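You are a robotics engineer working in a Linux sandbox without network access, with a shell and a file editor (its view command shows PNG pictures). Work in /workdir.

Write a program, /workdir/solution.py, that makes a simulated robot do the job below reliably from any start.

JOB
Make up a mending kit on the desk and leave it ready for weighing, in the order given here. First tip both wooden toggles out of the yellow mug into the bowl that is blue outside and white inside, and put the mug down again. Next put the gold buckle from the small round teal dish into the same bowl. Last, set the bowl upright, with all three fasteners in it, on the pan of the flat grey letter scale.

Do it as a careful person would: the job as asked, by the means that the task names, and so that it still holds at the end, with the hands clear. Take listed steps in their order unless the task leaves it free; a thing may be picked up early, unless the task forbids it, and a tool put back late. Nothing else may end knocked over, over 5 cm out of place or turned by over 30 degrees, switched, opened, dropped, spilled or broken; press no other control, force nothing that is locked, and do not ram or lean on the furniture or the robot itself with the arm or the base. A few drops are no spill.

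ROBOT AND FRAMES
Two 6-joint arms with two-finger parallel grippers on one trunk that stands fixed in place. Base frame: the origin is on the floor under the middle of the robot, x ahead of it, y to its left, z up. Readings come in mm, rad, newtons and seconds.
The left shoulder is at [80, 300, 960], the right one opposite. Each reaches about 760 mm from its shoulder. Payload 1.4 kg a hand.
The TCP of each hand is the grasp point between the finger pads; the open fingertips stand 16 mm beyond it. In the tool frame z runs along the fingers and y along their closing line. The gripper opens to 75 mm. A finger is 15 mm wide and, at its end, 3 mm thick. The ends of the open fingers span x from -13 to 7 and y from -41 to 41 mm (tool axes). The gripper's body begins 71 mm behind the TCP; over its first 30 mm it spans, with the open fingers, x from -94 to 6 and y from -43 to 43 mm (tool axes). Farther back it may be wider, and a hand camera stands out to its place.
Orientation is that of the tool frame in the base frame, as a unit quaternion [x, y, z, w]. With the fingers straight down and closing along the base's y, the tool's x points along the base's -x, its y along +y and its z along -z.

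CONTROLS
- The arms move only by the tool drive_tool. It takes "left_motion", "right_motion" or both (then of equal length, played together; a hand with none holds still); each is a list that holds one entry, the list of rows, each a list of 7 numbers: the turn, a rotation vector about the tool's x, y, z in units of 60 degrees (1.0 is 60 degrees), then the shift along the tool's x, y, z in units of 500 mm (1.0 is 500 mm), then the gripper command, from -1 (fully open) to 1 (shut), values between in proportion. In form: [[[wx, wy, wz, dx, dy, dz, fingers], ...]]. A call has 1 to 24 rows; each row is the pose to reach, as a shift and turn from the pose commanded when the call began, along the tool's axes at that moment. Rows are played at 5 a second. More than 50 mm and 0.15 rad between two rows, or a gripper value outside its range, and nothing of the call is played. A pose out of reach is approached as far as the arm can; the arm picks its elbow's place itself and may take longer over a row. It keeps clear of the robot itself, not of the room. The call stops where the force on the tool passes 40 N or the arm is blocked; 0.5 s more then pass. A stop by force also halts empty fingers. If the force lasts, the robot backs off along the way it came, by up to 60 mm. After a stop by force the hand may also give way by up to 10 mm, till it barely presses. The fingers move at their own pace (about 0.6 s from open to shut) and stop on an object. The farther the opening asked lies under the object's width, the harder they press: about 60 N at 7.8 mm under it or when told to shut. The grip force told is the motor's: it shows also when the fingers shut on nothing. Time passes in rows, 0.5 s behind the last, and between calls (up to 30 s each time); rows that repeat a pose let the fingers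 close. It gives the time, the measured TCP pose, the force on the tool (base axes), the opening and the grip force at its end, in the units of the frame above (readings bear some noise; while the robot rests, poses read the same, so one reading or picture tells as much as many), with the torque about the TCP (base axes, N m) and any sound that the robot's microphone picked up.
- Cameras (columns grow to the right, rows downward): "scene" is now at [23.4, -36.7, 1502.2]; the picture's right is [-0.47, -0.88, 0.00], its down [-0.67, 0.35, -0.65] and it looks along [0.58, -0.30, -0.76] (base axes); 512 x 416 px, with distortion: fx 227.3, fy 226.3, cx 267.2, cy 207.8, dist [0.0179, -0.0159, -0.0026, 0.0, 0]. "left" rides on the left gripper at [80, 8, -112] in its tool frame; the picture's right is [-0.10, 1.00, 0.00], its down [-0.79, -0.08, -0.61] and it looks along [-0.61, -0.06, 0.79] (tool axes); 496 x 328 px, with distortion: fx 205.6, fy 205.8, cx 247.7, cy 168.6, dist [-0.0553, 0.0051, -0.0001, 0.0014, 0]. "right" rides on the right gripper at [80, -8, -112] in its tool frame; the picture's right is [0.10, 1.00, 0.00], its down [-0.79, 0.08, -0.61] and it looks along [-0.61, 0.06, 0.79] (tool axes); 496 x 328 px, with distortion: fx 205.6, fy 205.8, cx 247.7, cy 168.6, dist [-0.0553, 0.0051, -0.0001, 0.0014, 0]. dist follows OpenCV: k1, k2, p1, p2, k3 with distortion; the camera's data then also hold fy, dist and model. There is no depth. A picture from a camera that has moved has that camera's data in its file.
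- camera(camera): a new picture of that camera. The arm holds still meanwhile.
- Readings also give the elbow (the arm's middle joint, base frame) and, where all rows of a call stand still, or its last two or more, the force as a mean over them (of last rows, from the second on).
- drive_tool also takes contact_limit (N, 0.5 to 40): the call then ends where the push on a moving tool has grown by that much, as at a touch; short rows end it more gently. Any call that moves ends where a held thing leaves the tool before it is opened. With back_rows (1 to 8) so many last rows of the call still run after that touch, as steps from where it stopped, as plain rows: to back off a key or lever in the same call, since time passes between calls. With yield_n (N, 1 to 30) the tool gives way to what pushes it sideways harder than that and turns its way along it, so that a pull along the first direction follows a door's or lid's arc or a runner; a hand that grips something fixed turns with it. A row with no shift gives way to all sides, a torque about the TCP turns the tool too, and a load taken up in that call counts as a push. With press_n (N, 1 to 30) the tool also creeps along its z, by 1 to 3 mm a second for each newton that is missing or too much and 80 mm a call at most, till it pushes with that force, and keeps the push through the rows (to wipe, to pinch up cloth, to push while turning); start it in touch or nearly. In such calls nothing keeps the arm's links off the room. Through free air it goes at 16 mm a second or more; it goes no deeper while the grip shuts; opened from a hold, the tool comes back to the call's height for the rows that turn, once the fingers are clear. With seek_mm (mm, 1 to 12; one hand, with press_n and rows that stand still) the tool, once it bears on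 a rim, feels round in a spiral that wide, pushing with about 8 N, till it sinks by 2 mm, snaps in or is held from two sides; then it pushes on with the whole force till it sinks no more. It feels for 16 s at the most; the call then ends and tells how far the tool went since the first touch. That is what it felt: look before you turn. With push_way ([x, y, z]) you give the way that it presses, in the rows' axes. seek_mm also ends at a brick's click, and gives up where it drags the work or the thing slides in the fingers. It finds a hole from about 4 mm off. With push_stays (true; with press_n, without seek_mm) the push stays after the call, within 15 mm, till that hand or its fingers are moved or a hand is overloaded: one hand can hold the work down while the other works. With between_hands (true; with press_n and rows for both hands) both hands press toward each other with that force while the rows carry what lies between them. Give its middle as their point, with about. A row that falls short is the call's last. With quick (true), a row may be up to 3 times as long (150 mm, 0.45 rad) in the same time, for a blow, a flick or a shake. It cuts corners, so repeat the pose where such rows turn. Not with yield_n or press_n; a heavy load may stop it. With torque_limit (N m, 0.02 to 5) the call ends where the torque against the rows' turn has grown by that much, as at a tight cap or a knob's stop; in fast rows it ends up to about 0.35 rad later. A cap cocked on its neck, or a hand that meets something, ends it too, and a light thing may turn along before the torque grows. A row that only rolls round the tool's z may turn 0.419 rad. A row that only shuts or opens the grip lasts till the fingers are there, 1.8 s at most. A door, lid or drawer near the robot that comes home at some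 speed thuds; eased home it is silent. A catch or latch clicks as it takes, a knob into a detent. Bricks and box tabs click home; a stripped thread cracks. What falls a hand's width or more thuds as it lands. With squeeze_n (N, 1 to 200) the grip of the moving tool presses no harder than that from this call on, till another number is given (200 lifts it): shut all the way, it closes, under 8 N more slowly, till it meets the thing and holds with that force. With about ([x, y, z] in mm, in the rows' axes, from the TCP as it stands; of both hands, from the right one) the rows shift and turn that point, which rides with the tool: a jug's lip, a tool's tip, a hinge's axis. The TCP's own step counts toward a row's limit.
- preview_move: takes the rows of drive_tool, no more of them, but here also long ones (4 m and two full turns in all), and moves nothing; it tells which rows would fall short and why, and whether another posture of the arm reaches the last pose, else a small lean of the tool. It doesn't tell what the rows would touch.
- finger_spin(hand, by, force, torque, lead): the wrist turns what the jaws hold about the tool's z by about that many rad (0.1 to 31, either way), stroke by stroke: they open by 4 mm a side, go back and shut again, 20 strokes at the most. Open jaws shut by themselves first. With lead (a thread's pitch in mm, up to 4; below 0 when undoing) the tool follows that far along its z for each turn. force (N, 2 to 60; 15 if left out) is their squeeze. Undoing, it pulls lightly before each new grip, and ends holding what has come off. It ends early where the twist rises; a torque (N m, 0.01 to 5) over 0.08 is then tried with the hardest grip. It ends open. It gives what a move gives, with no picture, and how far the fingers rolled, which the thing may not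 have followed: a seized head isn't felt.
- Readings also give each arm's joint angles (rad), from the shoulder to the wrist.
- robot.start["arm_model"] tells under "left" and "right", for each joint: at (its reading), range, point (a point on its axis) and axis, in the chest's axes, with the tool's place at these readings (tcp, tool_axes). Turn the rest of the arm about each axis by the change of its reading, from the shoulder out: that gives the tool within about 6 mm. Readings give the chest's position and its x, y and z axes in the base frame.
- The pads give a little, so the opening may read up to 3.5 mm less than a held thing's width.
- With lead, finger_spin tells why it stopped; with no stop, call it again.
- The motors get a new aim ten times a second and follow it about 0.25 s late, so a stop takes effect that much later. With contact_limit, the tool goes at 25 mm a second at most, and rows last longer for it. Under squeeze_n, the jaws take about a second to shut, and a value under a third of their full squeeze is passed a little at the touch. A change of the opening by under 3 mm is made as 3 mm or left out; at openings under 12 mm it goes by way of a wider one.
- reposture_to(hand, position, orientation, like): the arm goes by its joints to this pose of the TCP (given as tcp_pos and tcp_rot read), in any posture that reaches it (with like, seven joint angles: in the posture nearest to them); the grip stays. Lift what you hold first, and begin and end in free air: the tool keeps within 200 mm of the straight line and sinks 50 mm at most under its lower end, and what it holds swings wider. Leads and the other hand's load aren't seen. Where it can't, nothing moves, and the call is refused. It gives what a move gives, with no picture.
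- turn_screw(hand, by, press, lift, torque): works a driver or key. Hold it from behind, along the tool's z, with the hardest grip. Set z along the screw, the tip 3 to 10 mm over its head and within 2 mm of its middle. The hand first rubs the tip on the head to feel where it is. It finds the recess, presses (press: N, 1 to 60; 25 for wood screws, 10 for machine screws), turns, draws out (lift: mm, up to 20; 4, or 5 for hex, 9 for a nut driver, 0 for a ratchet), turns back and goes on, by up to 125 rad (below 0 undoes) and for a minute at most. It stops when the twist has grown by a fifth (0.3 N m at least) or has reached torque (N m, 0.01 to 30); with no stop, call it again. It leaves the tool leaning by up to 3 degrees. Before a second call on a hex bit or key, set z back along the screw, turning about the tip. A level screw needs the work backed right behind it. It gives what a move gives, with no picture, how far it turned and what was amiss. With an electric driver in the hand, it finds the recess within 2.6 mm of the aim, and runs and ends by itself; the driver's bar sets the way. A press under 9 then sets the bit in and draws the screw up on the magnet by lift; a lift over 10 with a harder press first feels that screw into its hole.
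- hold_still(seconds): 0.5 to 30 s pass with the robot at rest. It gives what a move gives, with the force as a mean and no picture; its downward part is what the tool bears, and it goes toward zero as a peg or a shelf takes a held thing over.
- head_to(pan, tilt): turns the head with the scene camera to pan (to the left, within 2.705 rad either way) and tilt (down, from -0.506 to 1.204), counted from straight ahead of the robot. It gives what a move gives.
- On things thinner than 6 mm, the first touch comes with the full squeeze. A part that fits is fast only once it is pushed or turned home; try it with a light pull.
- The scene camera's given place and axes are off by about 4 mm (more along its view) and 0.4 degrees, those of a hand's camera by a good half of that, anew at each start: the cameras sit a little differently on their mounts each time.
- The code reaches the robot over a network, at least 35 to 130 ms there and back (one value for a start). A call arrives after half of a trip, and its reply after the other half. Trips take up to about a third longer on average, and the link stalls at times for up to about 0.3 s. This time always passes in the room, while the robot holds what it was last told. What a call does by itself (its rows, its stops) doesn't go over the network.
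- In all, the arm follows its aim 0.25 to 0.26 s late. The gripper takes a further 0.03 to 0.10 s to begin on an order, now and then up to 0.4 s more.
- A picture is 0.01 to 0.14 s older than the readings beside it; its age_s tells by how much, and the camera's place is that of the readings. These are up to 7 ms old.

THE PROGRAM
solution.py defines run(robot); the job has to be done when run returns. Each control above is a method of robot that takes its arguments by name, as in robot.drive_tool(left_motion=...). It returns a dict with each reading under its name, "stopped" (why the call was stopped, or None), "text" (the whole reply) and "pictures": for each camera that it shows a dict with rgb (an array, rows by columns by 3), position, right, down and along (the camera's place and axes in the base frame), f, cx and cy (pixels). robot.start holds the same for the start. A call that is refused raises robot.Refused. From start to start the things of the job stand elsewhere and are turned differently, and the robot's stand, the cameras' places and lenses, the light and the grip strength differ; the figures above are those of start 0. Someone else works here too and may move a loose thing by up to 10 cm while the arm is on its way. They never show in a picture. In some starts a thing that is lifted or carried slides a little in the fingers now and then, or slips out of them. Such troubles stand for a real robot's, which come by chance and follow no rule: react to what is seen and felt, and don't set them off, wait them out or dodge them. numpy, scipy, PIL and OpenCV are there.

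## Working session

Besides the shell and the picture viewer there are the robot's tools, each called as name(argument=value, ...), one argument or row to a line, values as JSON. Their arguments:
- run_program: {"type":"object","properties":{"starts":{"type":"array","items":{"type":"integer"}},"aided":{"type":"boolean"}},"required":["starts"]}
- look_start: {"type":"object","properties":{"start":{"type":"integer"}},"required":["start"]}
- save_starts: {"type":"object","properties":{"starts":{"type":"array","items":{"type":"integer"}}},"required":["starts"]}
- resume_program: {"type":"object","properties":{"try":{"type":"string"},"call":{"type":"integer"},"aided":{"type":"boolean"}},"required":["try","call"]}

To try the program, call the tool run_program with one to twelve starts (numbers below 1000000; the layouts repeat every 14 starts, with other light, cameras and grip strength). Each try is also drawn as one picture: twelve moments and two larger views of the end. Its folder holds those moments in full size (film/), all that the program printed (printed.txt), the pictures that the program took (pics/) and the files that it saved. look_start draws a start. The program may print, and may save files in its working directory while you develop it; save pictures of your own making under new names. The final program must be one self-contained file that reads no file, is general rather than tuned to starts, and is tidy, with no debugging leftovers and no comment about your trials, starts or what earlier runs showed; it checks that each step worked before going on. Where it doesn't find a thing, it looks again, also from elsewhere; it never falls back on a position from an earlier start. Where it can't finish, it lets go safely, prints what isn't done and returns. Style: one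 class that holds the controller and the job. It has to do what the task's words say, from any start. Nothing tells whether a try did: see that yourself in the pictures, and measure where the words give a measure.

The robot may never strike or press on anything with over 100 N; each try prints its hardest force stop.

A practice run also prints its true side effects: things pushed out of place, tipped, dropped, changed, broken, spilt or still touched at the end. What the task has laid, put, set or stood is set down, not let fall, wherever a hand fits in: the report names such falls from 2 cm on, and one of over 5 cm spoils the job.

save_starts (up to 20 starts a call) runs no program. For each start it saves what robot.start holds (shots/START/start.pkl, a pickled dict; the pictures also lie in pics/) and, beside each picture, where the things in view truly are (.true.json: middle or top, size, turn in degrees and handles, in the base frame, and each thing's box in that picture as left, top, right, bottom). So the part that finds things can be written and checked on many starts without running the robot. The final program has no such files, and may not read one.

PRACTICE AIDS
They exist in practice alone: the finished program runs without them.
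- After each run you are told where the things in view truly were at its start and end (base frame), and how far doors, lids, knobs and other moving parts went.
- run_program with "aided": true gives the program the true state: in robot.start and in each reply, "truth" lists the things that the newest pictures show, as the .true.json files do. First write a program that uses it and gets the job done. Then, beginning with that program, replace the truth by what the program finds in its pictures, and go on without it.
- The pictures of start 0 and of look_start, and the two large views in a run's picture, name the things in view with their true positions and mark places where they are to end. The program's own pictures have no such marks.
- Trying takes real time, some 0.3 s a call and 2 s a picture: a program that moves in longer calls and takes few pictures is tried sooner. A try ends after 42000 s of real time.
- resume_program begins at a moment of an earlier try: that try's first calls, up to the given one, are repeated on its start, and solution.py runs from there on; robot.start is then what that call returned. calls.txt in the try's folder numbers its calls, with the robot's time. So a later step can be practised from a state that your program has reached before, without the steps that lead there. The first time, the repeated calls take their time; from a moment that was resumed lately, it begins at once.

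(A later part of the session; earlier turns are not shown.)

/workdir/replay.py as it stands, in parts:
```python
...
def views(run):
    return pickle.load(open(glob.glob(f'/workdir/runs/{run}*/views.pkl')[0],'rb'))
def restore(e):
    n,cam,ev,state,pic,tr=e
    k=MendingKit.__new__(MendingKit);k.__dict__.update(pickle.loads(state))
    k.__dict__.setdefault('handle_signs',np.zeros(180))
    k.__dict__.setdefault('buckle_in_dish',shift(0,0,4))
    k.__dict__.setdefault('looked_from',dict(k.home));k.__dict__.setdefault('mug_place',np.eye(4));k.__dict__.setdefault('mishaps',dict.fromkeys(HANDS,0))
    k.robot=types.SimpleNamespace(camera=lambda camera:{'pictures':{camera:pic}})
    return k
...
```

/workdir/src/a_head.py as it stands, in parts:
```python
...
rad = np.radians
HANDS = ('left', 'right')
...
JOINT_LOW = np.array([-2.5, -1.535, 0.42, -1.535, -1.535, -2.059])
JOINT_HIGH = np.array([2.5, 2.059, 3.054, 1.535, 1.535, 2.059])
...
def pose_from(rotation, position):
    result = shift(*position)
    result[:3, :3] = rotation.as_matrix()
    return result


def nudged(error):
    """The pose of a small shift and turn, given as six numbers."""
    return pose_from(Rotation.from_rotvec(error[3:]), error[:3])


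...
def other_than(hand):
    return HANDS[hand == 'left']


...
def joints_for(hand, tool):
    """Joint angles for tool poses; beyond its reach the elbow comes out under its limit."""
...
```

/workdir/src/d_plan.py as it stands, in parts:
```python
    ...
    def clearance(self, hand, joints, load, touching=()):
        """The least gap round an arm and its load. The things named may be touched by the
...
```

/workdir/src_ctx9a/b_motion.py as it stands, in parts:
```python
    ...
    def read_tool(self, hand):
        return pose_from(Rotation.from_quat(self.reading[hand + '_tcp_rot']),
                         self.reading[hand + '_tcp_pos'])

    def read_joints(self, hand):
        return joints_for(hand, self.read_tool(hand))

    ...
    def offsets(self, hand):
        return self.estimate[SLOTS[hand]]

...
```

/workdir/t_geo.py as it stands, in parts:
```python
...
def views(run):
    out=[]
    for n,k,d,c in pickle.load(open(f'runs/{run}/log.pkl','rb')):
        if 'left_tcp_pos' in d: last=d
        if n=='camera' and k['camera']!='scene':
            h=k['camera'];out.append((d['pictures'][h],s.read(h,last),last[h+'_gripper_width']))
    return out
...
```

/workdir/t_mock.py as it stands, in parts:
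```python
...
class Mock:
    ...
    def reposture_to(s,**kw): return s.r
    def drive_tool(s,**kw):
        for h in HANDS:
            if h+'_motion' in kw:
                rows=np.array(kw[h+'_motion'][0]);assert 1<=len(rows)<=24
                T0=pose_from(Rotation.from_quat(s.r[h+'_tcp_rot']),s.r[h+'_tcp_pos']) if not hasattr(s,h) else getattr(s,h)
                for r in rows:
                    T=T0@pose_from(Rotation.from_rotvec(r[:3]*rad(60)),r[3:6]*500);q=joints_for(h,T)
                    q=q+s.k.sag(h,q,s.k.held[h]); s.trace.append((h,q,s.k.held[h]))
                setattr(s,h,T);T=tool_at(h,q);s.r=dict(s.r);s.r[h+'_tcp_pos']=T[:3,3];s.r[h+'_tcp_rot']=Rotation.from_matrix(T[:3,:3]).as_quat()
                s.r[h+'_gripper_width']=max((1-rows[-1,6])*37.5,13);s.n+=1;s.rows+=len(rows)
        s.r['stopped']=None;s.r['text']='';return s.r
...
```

```bash
cd /workdir && cat dev/tail.py dev/drop.py replay.py ed.py && cat runs/035_start198/printed.txt | cut -c1-250 && sed -n '/#84/,/#119/p' runs/035_start198/log.txt | cut -c1-200 | head -60
```

```text
# ---- dev logging
import pickle as _pk, traceback as _tb, time as _time
np.set_printoptions(precision=1, suppress=True, linewidth=200)
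_log, _txt = [], []
def _say(*a): _txt.append(' '.join(str(x) for x in a))
class _Spy:
    def __init__(s, r): s._r = r; s.start = r.start; s.Refused = r.Refused; s.n = 0; s.truth = r.start.get('truth'); s.pics = 0
    def __getattr__(s, name):
        f = getattr(s._r, name)
        def call(**kw):
            s.n += 1
            out = f(**kw)
            if name == 'camera': s.truth = out.get('truth')
            if out.get('stopped'): _say('  STOP', s.n, out['text'][:400].replace('\n', ' | '))
            for l in out['text'].splitlines():
                if 'sound' in l or 'heard' in l or 'microphone' in l: _say('  SOUND', s.n, l)
            _log.append((name, kw, {k: v for k, v in out.items() if k != 'pictures'}))
            return out
        return call
_N = {'mug': 'mug', 'bowl': 'cereal bowl', 'dish': 'trinket dish', 'buckle': 'belt buckle', 'scale': 'letter scale pan'}
_views = []; _KEYS = ('rgb', 'position', 'right', 'down', 'along', 'f', 'fy', 'cx', 'cy', 'dist')
class _Dev(MendingKit):
    def look(self, camera, everywhere=False):
        state = self._state()
        v = MendingKit.look(self, camera, everywhere)
        _views.append((self.robot.n, camera, everywhere, state, {k: v[k] for k in ('rgb', 'position', 'right', 'down', 'along', 'f', 'fy', 'cx', 'cy', 'dist') if k in v}, self.robot.truth))
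        o = f'#{self.robot.n} look {camera}:'
        T = {t['name']: t for t in self.robot.truth or []}
        for n in sorted(v['seen']):
            p = self.pan() if n == 'scale' else self.things[n][:3, 3]
            t = T.get(_N[n])
            if t is None: o += f' {n}@{p[:2].round()}'; continue
            c = np.array((t.get('centre') or t['top'])[:2], float)
            y = rad(t.get('yaw', 0))
            if n == 'mug': c -= 19 * np.array([np.cos(y), np.sin(y)])
            o += f' {n}{(p[:2] - c).round()}'
            if n in ('mug', 'buckle'): o += '%+.0fdeg' % np.degrees(wrapped(bearing_of(self.things[n][:, 0]) - y))
        for k in ('scale', 'buckle', 'mugness'):
            if k in v: o += f' ({k} {v[k]:.2f})'
        _say(o)
        return v
    def bowl_contents(self, view):
        r = MendingKit.bowl_contents(self, view)
        _say('  contents', view.get('areas'), r); return r
    def find_buckle(self, view):
        r = MendingKit.find_buckle(self, view); _say('  buckle', r, '%.2f' % view['buckle'], self.things['buckle'][:3, 3].round()); return r
    def find_fallen_mug(self, view):
        r = MendingKit.find_fallen_mug(self, view)
        if 'fallen' in view: _say('  FALLEN', self.robot.n, view['name'], r, ' '.join(f'{a:.2f}{b}{c}' for a, b, c in view['fallen'][:1]), '%.2f' % view['part'], [(t['centre'], t['tilt']) for t in self.robot.truth or [] if t['name'] == 'mug'])
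        return r
    def fit_lines(self, view, *a):
        r = MendingKit.fit_lines(self, view, *a); view['fit'] = r[2].round(2).tolist(); return r
    def take_view(self, name):
        self._v = v = MendingKit.take_view(self, name); return v
    def gauge(self, hand):
        if self.held[hand][0] == 'buckle': return
        state = self._state(); a = self.grasp(hand); MendingKit.gauge(self, hand); v = self._v
        _views.append((self.robot.n, hand, 'gauge', state, {k: v[k] for k in _KEYS if k in v}, self.robot.truth))
        d = np.linalg.solve(a, self.grasp(hand)); T = {t['name']: t for t in self.robot.truth or []}
        _say(f'#{self.robot.n} GAUGE', d[:3, 3].round(), np.degrees(rotation_vector(d)).round(), 'tcp at', self.grasp(hand)[:3, 3].round(), v.get('fit'), 'tilt %.0f true %s' % (np.degrees(np.arccos(min(self.held_pose(hand)[2, 2], 1))), T.get(_N[self.held[hand][0]], {}).get('tilt')))
    def _state(self): return _pk.dumps({k: v for k, v in self.__dict__.items() if k not in ('robot', '_v')})
    def settle(self, hand, tolerance=2.5):
        e0 = (self.tool(hand) - self.aimed_tool(hand))[:3, 3]; n = self.robot.n
        MendingKit.settle(self, hand, tolerance)
        _say(f'#{n} settle {hand} {e0} -> {(self.tool(hand) - self.aimed_tool(hand))[:3, 3]} in {self.robot.n - n} tcp {self.tool(hand)[:3, 3].round()}')
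    def fingers(self, hand, opening, pause=3, **o):
        e0 = (self.tool(hand) - self.aimed_tool(hand))[:3, 3]
        MendingKit.fingers(self, hand, opening, pause, **o)
        _say(f"#{self.robot.n} fingers {hand} {opening:.0f} -> {self.width(hand)} err {e0} -> {(self.tool(hand) - self.aimed_tool(hand))[:3, 3]} F {self.reading.get(hand + '_wrist_force')}")
    def pick_up(self, name, plan):
        _say('PICK', name, 't', self.reading['clock']); h = MendingKit.pick_up(self, name, plan)
        _say('  offsets', h, np.degrees(self.offsets(h)), 'lean %.0f' % np.degrees(np.arccos(-self.tool(h)[2, 2])), 'w', self.width(h)); return h
    def send(self, hand, commands, **o):
        try: MendingKit.send(self, hand, commands, **o)
        finally: self.track(hand)
    _last = None; _where = {}
    def track(self, hand):
        T = {t['name']: t for t in self.reading.get('truth') or []}
        name = self.held[hand][0] if self.held[hand] else None
        for n in ('mug', 'bowl', 'dish', 'buckle', 'scale'):
            t = T.get(_N[n])
            if t is None: continue
            c = np.array(t.get('centre') or t['top'], float)
            if n == name: self._where.pop(n, None); continue
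            if n in self._where and np.linalg.norm(c - self._where[n]) > 6 and not (n == 'buckle' and name == 'bowl'):
                _say(f'  MOVED #{self.robot.n} {n} {c - self._where[n]} tcp-to-it {np.linalg.norm(self.tool(hand)[:3, 3] - c):.0f}')
            self._where[n] = c
        if name is None or _N[name] not in T: self._last = None if name is None else self._last; return
        t = T[_N[name]]; P = self.held_pose(hand)
        loc = np.linalg.solve(self.tool(hand), np.r_[np.array(t['centre']) + (self.things['bowl'][:3, 3] - np.array(T['cereal bowl']['centre']) if 0 else 0), 1])[:3]
        d = t.get('tilt', 0) - np.degrees(np.arccos(np.clip(P[2, 2], -1, 1)))
        if self._last is None or abs(d - self._last) > 4: _say(f'  INHAND #{self.robot.n} {name} tilt-off {d:.0f} loc {loc.round()} w {self.width(hand)}')
        self._last = d
    def let_go(self):
        _say('LET GO', self.robot.n); MendingKit.let_go(self)
def run(robot):
    k = _Dev(_Spy(robot))
    try: k.run()
    except Exception: print(_tb.format_exc()[-900:])
    finally:
        _say('END t', k.reading['clock'], 'calls', k.robot.n)
        open('log.txt', 'w').write('\n'.join(_txt) + '\n'); _pk.dump(_log, open('log.pkl', 'wb')); _pk.dump(_views, open('views.pkl', 'wb'))


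# ---- dev only: lets a thing fall once, to exercise the recovery
class _Dev(_Dev):
    _rows = 0; _dropped = False
    def follow(self, hand, path, pause=1):
        if not self._dropped and self.held[hand] and self.held[hand][0] == _DROP[0]:
            seed = int(self.robot.start['pictures']['scene']['rgb'].sum())
            at = np.random.default_rng(seed).integers(*_DROP[1:]) - self._rows
            self._rows += len(path)
            if at < len(path):
                self._dropped = True
                MendingKit.follow(self, hand, path[:max(at, 1)])
                P = self.held_pose(hand)
                print('DROP', _DROP[0], 'row', self._rows - len(path) + at, P[:3, 3].round(), 'tilt %.0f' % np.degrees(np.arccos(P[2, 2])))
                MendingKit.fingers(self, hand, 45, 4)
                raise RuntimeError('test drop')
        MendingKit.follow(self, hand, path, pause)
import sys,pickle,time,numpy as np,cv2,types,glob
exec(''.join(open(f'/workdir/src/{f}.py').read() for f in('a_head','b_motion','c_see','d_plan','e_job')))
np.set_printoptions(precision=2,suppress=True,linewidth=200)
_fl=MendingKit.fit_lines
def _fit(self,view,*a):
    r=_fl(self,view,*a);view['fit']=r[2].round(2);return r
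MendingKit.fit_lines=_fit
def views(run):
    return pickle.load(open(glob.glob(f'/workdir/runs/{run}*/views.pkl')[0],'rb'))
def restore(e):
    n,cam,ev,state,pic,tr=e
    k=MendingKit.__new__(MendingKit);k.__dict__.update(pickle.loads(state))
    k.__dict__.setdefault('handle_signs',np.zeros(180))
    k.__dict__.setdefault('buckle_in_dish',shift(0,0,4))
    k.__dict__.setdefault('looked_from',dict(k.home));k.__dict__.setdefault('mug_place',np.eye(4));k.__dict__.setdefault('mishaps',dict.fromkeys(HANDS,0))
    k.robot=types.SimpleNamespace(camera=lambda camera:{'pictures':{camera:pic}})
    return k
def draw(k,v,n=''):
    im=(v['rgb'][:,:,::-1]*(.6+.4*v['free'][...,None])).astype(np.uint8).copy()
    T=dict(k.things)
    for h in HANDS:
        if k.held[h]:T[k.held[h][0]]=k.held_pose(h)
    for name,p in T.items():
        pts=ring(*RIMS[name],36) if name in RIMS else np.array([(x,y,0) for x in np.linspace(-110,110,12) for y in(-85,85)]+[(x,y,0) for y in np.linspace(-85,85,10) for x in(-110,110)]) if name=='scale' else np.array([(x,y,3) for x in(-16,16) for y in(-12,12)])
        for q in k.pixels(v,carried(p,pts)):cv2.circle(im,tuple(int(round(a)) for a in q),1,(0,255,0) if name in v.get('seen',[]) else (0,0,255),-1)
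    cv2.putText(im,str(n),(4,16),0,.5,(0,255,255),1)
    return cv2.copyMakeBorder(im,0,416-im.shape[0],0,512-im.shape[1],cv2.BORDER_CONSTANT)
def grid(ims,cols=3):
    ims=ims+[ims[0]*0]*(-len(ims)%cols)
    cv2.imwrite('/workdir/v/a.png',np.vstack([np.hstack(ims[i:i+cols]) for i in range(0,len(ims),cols)]))
if __name__=='__main__':
    ims=[]
    for arg in sys.argv[1:]:
        run,ns=arg.split(':')
        for e in views(run):
            if str(e[0]) in ns.split(','):
                k=restore(e);v=k.look(e[1],e[2]);print(run,e[0],v['seen']);ims.append(draw(k,v,f'{run} {e[0]}'))
    grid(ims)
def sub(f,pairs):
    s=open(f).read()
    for a,b in pairs:
        assert s.count(a)==1,(f,a,s.count(a))
        s=s.replace(a,b)
    open(f,'w').write(s)
def between(f,a,b):
    s=open(f).read();i=s.index(a);return s[i:s.index(b,i)]
Trouble: the left arm stopped: out of reach, approached as far as the arm can: row 1 (row 1: the arm can't take that pose from this posture; short by 0.0 mm and 0.052 rad)
DROP bowl row 13 [515.  58. 798.] tilt 0
Trouble: test drop
Trouble: the bowl does not show from close by
Trouble: the bowl does not show from close by
Trouble: the bowl does not show from close by
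Trouble: the bowl does not show from close by
Trouble: the bowl does not show from close by
Not done: set the bowl on the scale
#84 fingers right 0 -> 9.9 err [-0.8 -0.6  1. ] -> [0.1 0.7 2.2] F [-3.0, -3.5, 1.0]
  INHAND #85 bowl tilt-off -0 loc [12. 52. 35.] w 9.9
#86 GAUGE [-4.  1. -2.] [ 2. -2.  2.] tcp at [ 38. -59.  56.] [0.77] tilt 2 true 1
#86 settle right [-3.2 -2.2 -5.9] -> [-0.7 -0.7 -2.1] in 1 tcp [443.  -0. 835.]
  offsets right [ 0.1  1.1  0.   3.6 -0.2 -1.4] lean 46 w 9.9
  INHAND #89 bowl tilt-off 12 loc [55. 49. 52.] w 44.9
LET GO 89
#90 fingers right 0 -> 0.0 err [ 7.1  5.2 11.5] -> [ 9.2  7.2 15.5] F [-2.1, 0.1, -1.5]
#95 look scene: dish[-16.   1.] mug[-14.   4.]+5deg scale[-20.   3.] (scale 0.84) (mugness 0.75)
#96 look left: dish[-17.   2.] mug[-14.   4.]+1deg (mugness 0.83)
#97 look right:
#99 look scene: dish[-11.  -4.] mug[-12.  -3.]+5deg scale[-12.  -6.] (scale 0.88) (mugness 0.85)
#101 look scene: dish[-6.  0.] mug[-8.  2.]+5deg scale[-9.  2.] (scale 0.87) (mugness 0.78)
#103 look scene: bowl[-15.  -2.] dish[-4. -2.] mug[-8. -0.]+9deg scale[-6. -3.] (scale 0.90) (mugness 0.93)
#107 look left:
#108 look scene: bowl[-17.  -2.] dish[-5. -1.] mug[-8.  1.]+9deg scale[-7.  2.] (scale 0.77) (mugness 0.73)
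#110 look left:
#111 look scene: bowl[-18.  -2.] dish[-5. -1.] mug[-8.  1.]+9deg scale[-7.  2.] (scale 0.78) (mugness 0.73)
#113 look left: mug[-8.  1.]+9deg (mugness 0.97)
#114 look scene: bowl[-18.  -2.] dish[-5. -1.] mug[-8.  1.]+9deg scale[-7.  2.] (scale 0.73) (mugness 0.73)
#117 look left: dish[-5. -1.] mug[-7.  1.]+5deg (mugness 0.90)
#118 look scene: bowl[-18.  -2.] dish[-5. -1.] mug[-7.  1.]+3deg scale[-7.  2.] (scale 0.76) (mugness 0.74)
LET GO 118
#119 fingers left 75 -> 75.0 err [ 1.1 -0.7  0.7] -> [ 1.1 -0.7  0.6] F [2.2, -2.4, 0.8]
```

```bash
cd /workdir && python3 replay.py 035_start198:95,96,103,107,110,113 && python3 -c "
from replay import *
for e in views('035_start198'):
    if e[0] in (95,107): print([t for t in e[5] if 'bowl' in t['name'] or 'scale' in t['name']])
"
```

```text
035_start198 95 {'mug', 'scale', 'dish'}
035_start198 96 {'mug', 'dish'}
035_start198 103 {'bowl', 'scale', 'dish', 'mug'}
035_start198 107 set()
035_start198 110 set()
035_start198 113 {'mug'}
[{'name': 'cereal bowl', 'centre': [525.0, 60.0, 802.0], 'size': [150.0, 148.0, 68.0], 'yaw': -32.0, 'tilt': 15, 'foot_top_z': [743.0, 861.0]}, {'name': 'letter scale pan', 'top': [703.0, 5.0, 778.0], 'size': [146.0, 140.0], 'yaw': -140.0}, {'name': 'letter scale tare button', 'centre': [595.0, 49.0, 779.0], 'handles': [[595.0, 49.0, 781.0]], 'moves': 'slides', 'axis': [0.0, 0.0, -1.0], 'now': -0.0, 'shut_open': [0.0, 2.0]}, {'name': 'letter scale', 'centre': [692.0, 18.0, 769.0], 'size': [170.0, 220.0, 18.0], 'yaw': -140.0, 'tilt': 0, 'foot_top_z': [760.0, 778.0]}]
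[{'name': 'cereal bowl', 'centre': [525.0, 60.0, 802.0], 'size': [150.0, 148.0, 68.0], 'yaw': -32.0, 'tilt': 15, 'foot_top_z': [743.0, 861.0]}, {'name': 'letter scale pan', 'top': [703.0, 5.0, 778.0], 'size': [146.0, 140.0], 'yaw': -140.0}, {'name': 'letter scale tare button', 'centre': [595.0, 49.0, 779.0], 'handles': [[595.0, 49.0, 781.0]], 'moves': 'slides', 'axis': [0.0, 0.0, -1.0], 'now': -0.0, 'shut_open': [0.0, 2.0]}, {'name': 'letter scale', 'centre': [692.0, 18.0, 769.0], 'size': [170.0, 220.0, 18.0], 'yaw': -140.0, 'tilt': 0, 'foot_top_z': [760.0, 778.0]}]
```

View /workdir/v/a.png

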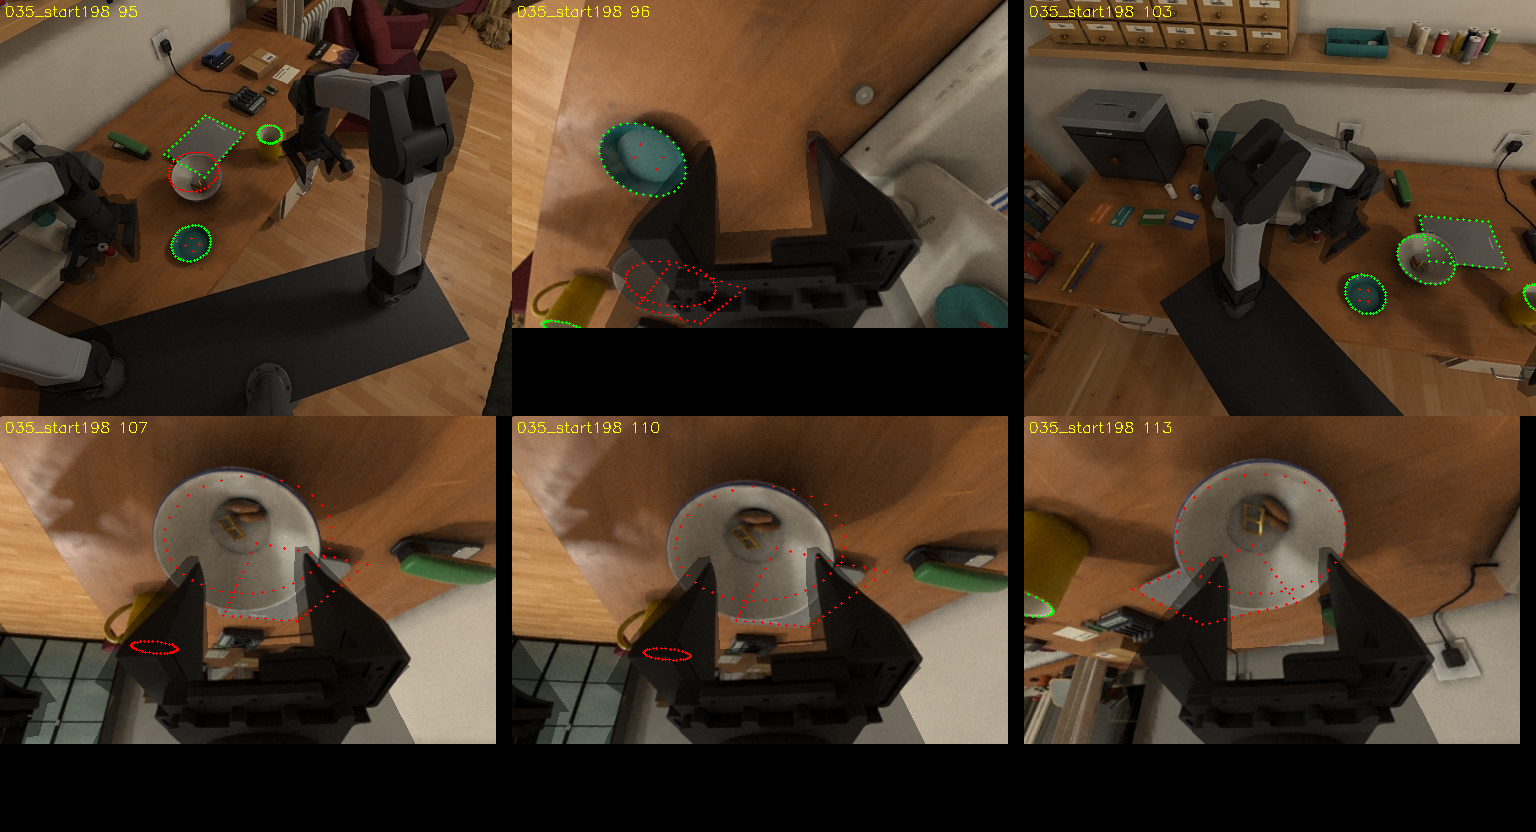

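```bash
cd /workdir && cp -r src src_ctx10a && for s in 196 199 201 228; do echo "== $s"; cut -c1-260 runs/035_start$s/printed.txt; done; echo; sed -n '/#5[0-9] /,/LET GO 64/p' runs/035_start198/log.txt | cut -c1-170 | head -22; echo; sed -n '/#3[89] /,/LET GO 50/p' runs/035_start201/log.txt | cut -c1-170 | head -22
```

```text
== 196
DROP bowl row 18 [ 652. -111.  802.] tilt 0
Trouble: test drop
The mending kit stands on the scale.
== 199
DROP bowl row 14 [633. -42. 796.] tilt 0
Trouble: test drop
The mending kit stands on the scale.
== 201
Trouble: the right arm stopped: out of reach, approached as far as the arm can: row 4 (row 4: the arm would meet the other arm; short by 4.0 mm and 0.0 rad)
DROP bowl row 15 [ 610. -120.  798.] tilt 1
Trouble: test drop
The mending kit stands on the scale.
== 228
Trouble: the left hand cannot get at the mug
DROP bowl row 14 [591. 410. 829.] tilt 0
Trouble: test drop
The mending kit stands on the scale.

#50 fingers left 40 -> 40.0 err [0.1 0.5 0.4] -> [-0.1  0.5  0.5] F [0.2, -0.5, 1.8]
#51 settle left [-0.2  0.7 -0.5] -> [-0.2  0.7 -0.5] in 0 tcp [323. 117. 788.]
#54 fingers left 32 -> 32.0 err [0.4 0.2 9.2] -> [ 1.  -1.2  9.1] F [0.7, 1.4, 5.5]
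#55 fingers left 0 -> 23.1 err [ 1.  -1.2  9.1] -> [-0.1 -1.4  9.1] F [-2.4, 1.4, 6.9]
  INHAND #56 buckle tilt-off -0 loc [-15.  -8.  11.] w 23.1
#56 settle left [-3.2 -1.4 -1.1] -> [-3.2 -1.4 -1.1] in 0 tcp [320. 114. 804.]
  offsets left [-0.8  0.8 -0.6  3.6 -1.4 -0.1] lean 21 w 23.1
#58 settle left [-0.6  1.2 -2.6] -> [-0.4 -0.1 -0.7] in 1 tcp [344.  72. 869.]
#60 look scene: bowl[-16.   0.] dish[-17.   0.] mug[-14.   3.]+1deg scale[-17.   0.] (scale 0.89) (mugness 0.74)
LET GO 64

#38 look scene: bowl[-5.  3.] dish[-6.  3.] scale[-2.  0.] (scale 0.84)
  FALLEN 38 scene False -0.77[ 617. -279.][113.  95. -57.] 0.49 [([627.0, -288.0, 807.0], 0)]
#40 look right: mug[-4.  0.]+2deg (mugness 0.93)
PICK buckle t 61.1
#42 look right: bowl[-4.  0.] dish[-7.  1.]
  buckle True 0.76 [373.  29. 764.]
#44 settle right [-0.6  0.4  0.8] -> [-0.6  0.4  0.8] in 0 tcp [367.  36. 846.]
#45 look scene: dish[-7.  2.] mug[-3.  2.]+4deg scale[-5.  0.] (scale 0.93) (mugness 0.77)
#46 look right: dish[-6.  3.]
  buckle True 0.88 [372.  31. 764.]
#48 fingers right 48 -> 47.7 err [-0.7 -0.2  2.1] -> [-1.   0.1 -0.7] F [1.1, 0.7, 1.2]
LET GO 50
```

```bash
cd /workdir && cat > t_tmp.py <<'E'
from replay import *
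for run in ('035_start198','035_start201'):
    L=pickle.load(open(f'runs/{run}/log.pkl','rb'))
    for i,(n,kw,o) in enumerate(L):
        if 'out of reach' in o['text'] or o.get('stopped'):
            for j in range(i-3,i+3):
                n,kw,o=L[j]
                if n!='drive_tool': print(j+1,n);continue
                h=list(kw)[0].split('_')[0]
                T=pose_from(Rotation.from_quat(o[h+'_tcp_rot']),o[h+'_tcp_pos'])
                oh=other_than(h)
                print(j+1,n,h,len(kw[h+'_motion'][0]),T[:3,3],np.degrees(joints_for(h,T)).round(),'other',o[oh+'_tcp_pos'],o['text'][:150].replace('\n','|') if j==i else '')
            print()
print(np.degrees(JOINT_LOW),np.degrees(JOINT_HIGH))
E
python3 t_tmp.py
```

```text
60 camera
61 drive_tool left 2 [349.4  72.1 880.8] [-19.   9. 152. -42.  52.  27.] other [392.8, -261.9, 883.6] 
62 drive_tool left 10 [411.5 -53.2 820.1] [-40.  35. 104.   1.  22.  28.] other [392.9, -262.0, 883.6] 
63 drive_tool left 3 [413.  -54.2 822.4] [-40.  35. 104.   1.  23.  28.] other [392.8, -261.9, 883.6] clock: 105.9|left_tcp_pos: [413.0, -54.2, 822.4]|left_tcp_rot: [0.572, 0.728, -0.217, 0.31]|left_wrist_force: [-1.1, 0.7, 0.1]|left_mean force: [-1.08
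64 drive_tool left 1 [410.3 -51.6 804.3] [-40.  37. 106.  -3.  22.  29.] other [392.8, -262.0, 883.6] 
65 drive_tool left 3 [410.  -51.8 803.9] [-40.  37. 106.  -3.  22.  29.] other [392.8, -261.9, 883.6] 

46 camera
47 drive_tool right 2 [369.1  45.2 851.6] [ 57.  51.  63.  67.  10. -76.] other [298.9, 246.0, 885.0] 
48 drive_tool right 2 [368.8  45.6 848.8] [ 57.  51.  64.  66.  10. -76.] other [298.9, 246.0, 885.0] 
49 drive_tool right 9 [371.4  41.4 823.3] [ 56.  52.  68.  61.  10. -77.] other [298.9, 246.0, 885.0] clock: 76.8|left_tcp_pos: [298.9, 246.0, 885.0]|left_tcp_rot: [0.002, 1.0, 0.003, 0.002]|left_wrist_force: [-0.3, -0.4, -0.4]|left_wrist_torque: [0.0,
50 drive_tool right 1 [371.4  41.5 823.4] [ 56.  52.  68.  61.  10. -77.] other [298.9, 246.0, 885.0] 
51 drive_tool right 3 [371.4  41.5 823.4] [ 56.  52.  68.  61.  10. -77.] other [298.9, 246.0, 885.0] 

[-143.24  -87.95   24.06  -87.95  -87.95 -117.97] [143.24 117.97 174.98  87.95  87.95 117.97]
```

```bash
cd /workdir && cat > t_tmp.py <<'E'
from replay import *
run='035_start198'
L=pickle.load(open(f'runs/{run}/log.pkl','rb'))
e=[e for e in views(run) if e[0]==60][0];k=restore(e)
h='left';S=k.sent[h]
print('sent',S[:3,3],np.degrees(joints_for(h,S)).round(1),'read',k.read_tool(h)[:3,3],np.degrees(k.read_joints(h)).round(1))
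for j in range(60,65):
    n,kw,o=L[j]
    rows=np.array(kw[h+'_motion'][0])
    for r in rows:
        P=S@nudged(np.r_[r[3:6]*500,r[:3]*rad(60)]); print('   row',P[:3,3],np.degrees(joints_for(h,P)).round(1),r[6].round(2))
    S=P
    T=pose_from(Rotation.from_quat(o[h+'_tcp_rot']),o[h+'_tcp_pos'])
    print(j+1,T[:3,3],np.degrees(joints_for(h,T)).round(1),o['clock'],o[h+'_wrist_force'],o[h+'_gripper_width'],[l for l in o['text'].splitlines() if not l.startswith(('left_','right_','clock','chest','head'))])
    print('      clearance',k.clearance(h,joints_for(h,T)+k.offsets(h),None,['bowl','desk']), [(t['name'],t.get('centre')) for t in o.get('truth') or [] if 'bowl' in t['name'] or 'buckle' in t['name']])
E
python3 t_tmp.py; grep -l "other arm" runs/*/printed.txt; grep -h "posture" runs/*/printed.txt | cut -c60-200 | sort | uniq -c
```

```text
sent [352.23  71.62 884.74] [-19.1   9.5 151.2 -42.8  52.5  26. ] read [349.6  72.4 880.8] [-19.4   9.4 151.6 -42.   51.7  26.4]
   row [351.65  71.11 884.48] [-19.2   9.6 151.3 -43.   52.4  25.9] 1.0
   row [351.65  71.11 884.48] [-19.2   9.6 151.3 -43.   52.4  25.9] 1.0
61 [349.4  72.1 880.8] [-19.4   9.5 151.6 -42.   51.9  26.5] 101.8 [-1.7, -0.2, -0.5] 23.0 ["left joints allow a turn about the tool's z of: [1.571, -2.618]"]
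      clearance 26.214524740556726 [('cereal bowl', [411.0, -40.0, 794.0]), ('belt buckle', [365.0, 59.0, 857.0])]
   row [356.33  57.17 879.79] [-22.3  10.8 147.7 -38.3  48.7  25.7] 1.0
   row [363.24  43.46 879.62] [-24.8  11.9 143.9 -34.5  45.7  25.5] 1.0
   row [370.12  29.74 879.42] [-27.1  13.3 139.9 -30.7  42.9  25.4] 1.0
   row [378.33  12.81 866.83] [-30.1  17.3 134.5 -26.   38.7  26.3] 1.0
   row [386.37  -4.14 854.14] [-32.8  21.4 128.5 -21.   34.9  26.9] 1.0
   row [394.27 -21.09 841.35] [-35.3  25.9 122.  -15.8  31.3  27.2] 1.0
   row [397.32 -27.73 831.57] [-36.6  28.5 117.9 -11.2  28.7  27.8] 1.0
   row [400.32 -34.36 821.75] [-37.9  31.3 113.5  -6.6  26.3  28.2] 1.0
   row [403.27 -40.96 811.89] [-39.1  34.3 108.8  -2.   23.9  28.5] 1.0
   row [406.18 -47.54 801.98] [-40.3  37.5 103.8   2.7  21.6  28.7] 1.0
62 [411.5 -53.2 820.1] [-40.1  35.5 104.1   1.3  22.3  28.2] 104.4 [-5.5, 6.9, 5.3] 23.0 ["left joints allow a turn about the tool's z of: [1.571, -2.618]"]
      clearance 24.93507284492629 [('cereal bowl', [411.0, -40.0, 794.0]), ('belt buckle', [423.0, -50.0, 793.0])]
   row [406.18 -47.54 801.98] [-40.3  37.5 103.8   2.7  21.6  28.7] 0.12
   row [406.18 -47.54 801.98] [-40.3  37.5 103.8   2.7  21.6  28.7] 0.12
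   row [406.18 -47.54 801.98] [-40.3  37.5 103.8   2.7  21.6  28.7] 0.12
63 [413.  -54.2 822.4] [-40.   35.4 103.8   1.4  22.5  28.2] 105.9 [-1.1, 0.7, 0.1] 33.0 ["left hand out of reach, approached as far as the arm can: row 1 (row 1: the arm can't take that pose from this posture; short by 0.0 mm and 0.052 rad)", "left joints allow a turn about the tool's z of: [1.571, -2.618]"]
      clearance 24.22665461219026 [('cereal bowl', [411.0, -40.0, 794.0]), ('belt buckle', [419.0, -55.0, 778.0])]
   row [398.77 -39.86 782.14] [-40.5  39.6 103.8   3.9  20.6  29.2] 0.12
64 [410.3 -51.6 804.3] [-40.2  36.9 106.5  -3.3  22.   28.6] 106.7 [-0.4, -0.5, 3.8] 33.0 ["left joints allow a turn about the tool's z of: [1.571, -2.618]"]
      clearance 13.47920074839378 [('cereal bowl', [411.0, -40.0, 794.0]), ('belt buckle', [414.0, -54.0, 778.0])]
   row [398.77 -39.86 782.14] [-40.5  39.6 103.8   3.9  20.6  29.2] 0.12
   row [398.77 -39.86 782.14] [-40.5  39.6 103.8   3.9  20.6  29.2] 0.12
   row [398.77 -39.86 782.14] [-40.5  39.6 103.8   3.9  20.6  29.2] 0.12
65 [410.  -51.8 803.9] [-40.2  37.  106.4  -3.2  22.   28.6] 108.0 [-1.2, 1.2, 4.7] 33.0 ["left joints allow a turn about the tool's z of: [1.571, -2.618]"]
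      clearance 13.1890089660677 [('cereal bowl', [411.0, -40.0, 794.0]), ('belt buckle', [414.0, -54.0, 778.0])]
runs/023_start133/printed.txt
runs/035_start201/printed.txt
      1  -2.4 -14. ]
      1 -0.1]
      2 far as the arm can: row 1 (row 1: the arm can't take that pose from this posture; short by 0.0 mm and 0.052 rad)
```

```bash
cd /workdir && grep -l "0.052 rad" runs/*/printed.txt; cat > t_tmp.py <<'E'
from replay import *
import os
for d in sorted(glob.glob('runs/*/log.pkl')):
    L=pickle.load(open(d,'rb'))
    for i,x in enumerate(L):
        if len(x)!=3 or not isinstance(x[2],dict): continue
        n,kw,o=x
        if n=='drive_tool' and 'out of reach' in o.get('text',''):
            h=list(kw)[0].split('_')[0]
            if h not in HANDS: continue
            T=pose_from(Rotation.from_quat(o[h+'_tcp_rot']),o[h+'_tcp_pos'])
            print(d[5:18],i+1,h,T[:3,3].round(),np.degrees(joints_for(h,T)).round(),np.round(o[other_than(h)+'_tcp_pos']),re.search(r'\(row.*',o['text'])[0][:100])
E
python3 t_tmp.py | tail -32
```

```text
runs/032_start172/printed.txt
runs/035_start198/printed.txt
007_start4/lo 2 left [248. 313. 879.] [ -0. -51. 163.  27.  -1.  15.] [ 243. -313.  876.] (row 1: the arm would meet the robot's body; short by 11.0 mm and 0.0 rad)
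007_start4/lo 4 left [248. 313. 878.] [ -0. -51. 163.  27.  -1.  15.] [ 243. -313.  876.] (row 1: the arm would meet the robot's body; short by 12.0 mm and 0.0 rad)
007_start4/lo 6 left [248. 313. 878.] [ -0. -51. 163.  27.  -1.  15.] [ 243. -313.  876.] (row 1: the arm would meet the robot's body; short by 12.0 mm and 0.0 rad)
007_start4/lo 8 left [248. 313. 878.] [ -0. -51. 163.  27.  -1.  15.] [ 243. -313.  876.] (row 1: the arm would meet the robot's body; short by 12.0 mm and 0.0 rad)
007_start4/lo 10 left [248. 313. 878.] [ -0. -51. 163.  27.  -1.  15.] [ 243. -313.  876.] (row 1: the arm would meet the robot's body; short by 12.0 mm and 0.0 rad)
007_start4/lo 12 left [248. 313. 878.] [ -0. -51. 163.  27.  -1.  15.] [ 243. -313.  876.] (row 1: the arm would meet the robot's body; short by 11.0 mm and 0.0 rad)
022_start123/ 4 right [ 677. -319.  961.] [ -9.  64.  21.  56. -39. -43.] [302. 240. 883.] (row 5: the arm is stretched; short by 28.0 mm and 0.0 rad)
022_start123/ 29 right [ 400. -406. 1006.] [-15.  29.  62.  88.   1. -18.] [302. 240. 883.] (row 11: joint 4 at its end (1 is at the shoulder); short by 20.0 mm and 0.0 rad)
023_start133/ 81 right [343. 147. 810.] [57. 61. 50. 52. -0. 10.] [391. 259. 882.] (row 8: the arm would meet the other arm; short by 10.0 mm and 0.0 rad)
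023_start133/ 106 right [343. 145. 808.] [57. 62. 50. 52. -0. 10.] [391. 259. 882.] (row 7: the arm would meet the other arm; short by 4.0 mm and 0.0 rad)
023_start133/ 133 right [345. 151. 812.] [57. 62. 49. 52. -0. 10.] [391. 260. 882.] (row 8: the arm would meet the other arm; short by 8.0 mm and 0.0 rad)
023_start133/ 156 right [343. 148. 810.] [57. 62. 49. 52. -0. 10.] [391. 260. 882.] (row 8: the arm would meet the other arm; short by 9.0 mm and 0.0 rad)
023_start133/ 180 right [346. 147. 811.] [57. 61. 50. 52. -0. 10.] [391. 260. 882.] (row 8: the arm would meet the other arm; short by 10.0 mm and 0.0 rad)
027_start151/ 56 right [322.  16. 860.] [ 66.  26. 111.  25.  54.  68.] [482. 195. 886.] (row 5: the arm would meet the robot's body; short by 12.0 mm and 0.0 rad)
027_start151/ 59 right [322.  16. 860.] [ 66.  26. 111.  25.  54.  68.] [482. 195. 886.] (row 1: the arm would meet the robot's body; short by 14.0 mm and 0.017 rad)
027_start151/ 62 right [322.  16. 860.] [ 66.  26. 111.  25.  54.  68.] [482. 195. 886.] (row 1: the arm would meet the robot's body; short by 14.0 mm and 0.017 rad)
027_start151/ 65 right [322.  16. 860.] [ 66.  26. 111.  25.  54.  68.] [482. 195. 886.] (row 1: the arm would meet the robot's body; short by 14.0 mm and 0.017 rad)
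027_start151/ 68 right [322.  16. 860.] [ 66.  26. 111.  25.  54.  68.] [482. 195. 886.] (row 1: the arm would meet the robot's body; short by 14.0 mm and 0.017 rad)
027_start151/ 71 right [322.  16. 860.] [ 66.  26. 111.  25.  54.  68.] [482. 195. 886.] (row 1: the arm would meet the robot's body; short by 14.0 mm and 0.017 rad)
028_start155/ 57 left [323.  76. 851.] [-56.  10. 135.   6. -46. -52.] [ 395. -259.  883.] (row 4: the arm would meet the robot's body; short by 5.0 mm and 0.0 rad)
028_start155/ 59 left [322.  72. 859.] [-58.   9. 135.   7. -48. -53.] [ 395. -259.  883.] (row 2: the arm would meet the robot's body; short by 13.0 mm and 0.0 rad)
032_start172/ 27 left [603. 251. 894.] [  1.  48.  61.  42.  16. -18.] [ 243. -314.  876.] (row 1: the arm can't take that pose from this posture; short by 0.0 mm and 0.052 rad)
035_start198/ 63 left [413. -54. 822.] [-40.  35. 104.   1.  23.  28.] [ 393. -262.  884.] (row 1: the arm can't take that pose from this posture; short by 0.0 mm and 0.052 rad)
035_start201/ 49 right [371.  41. 823.] [ 56.  52.  68.  61.  10. -77.] [299. 246. 885.] (row 4: the arm would meet the other arm; short by 4.0 mm and 0.0 rad)
```

```bash
cd /workdir && cat > t_tmp.py <<'E'
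from replay import *
run='032_start172'
L=pickle.load(open(f'runs/{run}/log.pkl','rb'))
V=views(run);print([e[0] for e in V][:20])
e=[e for e in V if e[0]<25][-1];k=restore(e)
h='left';S=k.sent[h]
print('sent',S[:3,3],np.degrees(joints_for(h,S)).round(1),'read',k.read_tool(h)[:3,3],np.degrees(k.read_joints(h)).round(1))
for j in range(e[0],30):
    n,kw,o=L[j]
    if n!='drive_tool': print(n);continue
    rows=np.array(kw[h+'_motion'][0])
    for r in rows[-1:]:
        P=S@nudged(np.r_[r[3:6]*500,r[:3]*rad(60)]); print('   row',len(rows),P[:3,3],np.degrees(joints_for(h,P)).round(1),r[6].round(2))
    S=P
    T=pose_from(Rotation.from_quat(o[h+'_tcp_rot']),o[h+'_tcp_pos'])
    print(j+1,T[:3,3],np.degrees(joints_for(h,T)).round(1),o['clock'],o[h+'_wrist_force'],o[h+'_gripper_width'],[l[:100] for l in o['text'].splitlines() if not l.startswith(('left_','right_','clock','chest','head','left joints'))])
E
python3 t_tmp.py
```

```text
[1, 6, 10, 11, 16, 23, 35, 39]
sent [698.09 306.21 887.41] [ 5.1 54.7 59.1 16.2 23.4 21.7] read [685.  307.1 849.1] [ 5.1 57.2 60.2 17.7 22.5 22.1]
   row 2 [701.7  310.41 896.05] [ 5.4 54.1 59.  15.4 22.8 21.4] 1.0
24 [687.  310.4 856.8] [ 5.3 56.5 60.1 17.7 22.1 22.2] 29.5 [0.8, -0.2, -4.1] 10.6 []
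   row 4 [696.91 309.96 947.61] [ 5.4 51.7 51.4 25.9 22.8 21.4] 1.0
25 [687.1 310.8 908.9] [ 5.3 54.3 52.3 27.7 22.1 22.1] 30.9 [-0.9, -0.5, -6.6] 10.6 []
   row 10 [612.07 242.16 928.12] [  0.9  45.   60.3  40.8  18.4 -19.7] 1.0
26 [606.9 247.5 903.2] [  1.   47.1  60.8  41.4  17.1 -18.7] 33.5 [6.7, 0.8, -3.3] 10.2 []
   row 4 [612.07 242.16 928.12] [  0.9  45.   60.3  40.8  18.4 -19.7] -0.2
27 [603.3 250.6 894.3] [  1.1  47.6  61.3  41.8  16.2 -18.2] 35.0 [1.5, 0.9, -1.5] 45.2 ["left hand out of reach, approached as far as the arm can: row 1 (row 1: the arm can't take that pose"]
   row 1 [612.9  238.74 943.9 ] [  0.8  43.6  60.   40.9  19.  -20.4] -0.2
28 [614.1 241.  935.3] [  0.4  48.1  52.2  47.9  17.  -19.8] 35.8 [-1.8, 0.9, -1.7] 45.2 ['heard: thud']
   row 3 [612.9  238.74 943.9 ] [  0.8  43.6  60.   40.9  19.  -20.4] 1.0
29 [613.1 239.8 937.8] [  0.3  48.2  51.5  48.7  17.2 -19.8] 37.5 [0.3, 0.9, 0.1] 0.0 []
   row 8 [574.97 260.17 980.36] [  2.9  36.7  61.5  50.2  18.8 -17.6] 1.0
30 [577.8 257.4 972.1] [  2.   42.4  52.2  57.8  16.7 -17.6] 39.7 [-5.9, 0.2, -4.0] 0.0 []
```

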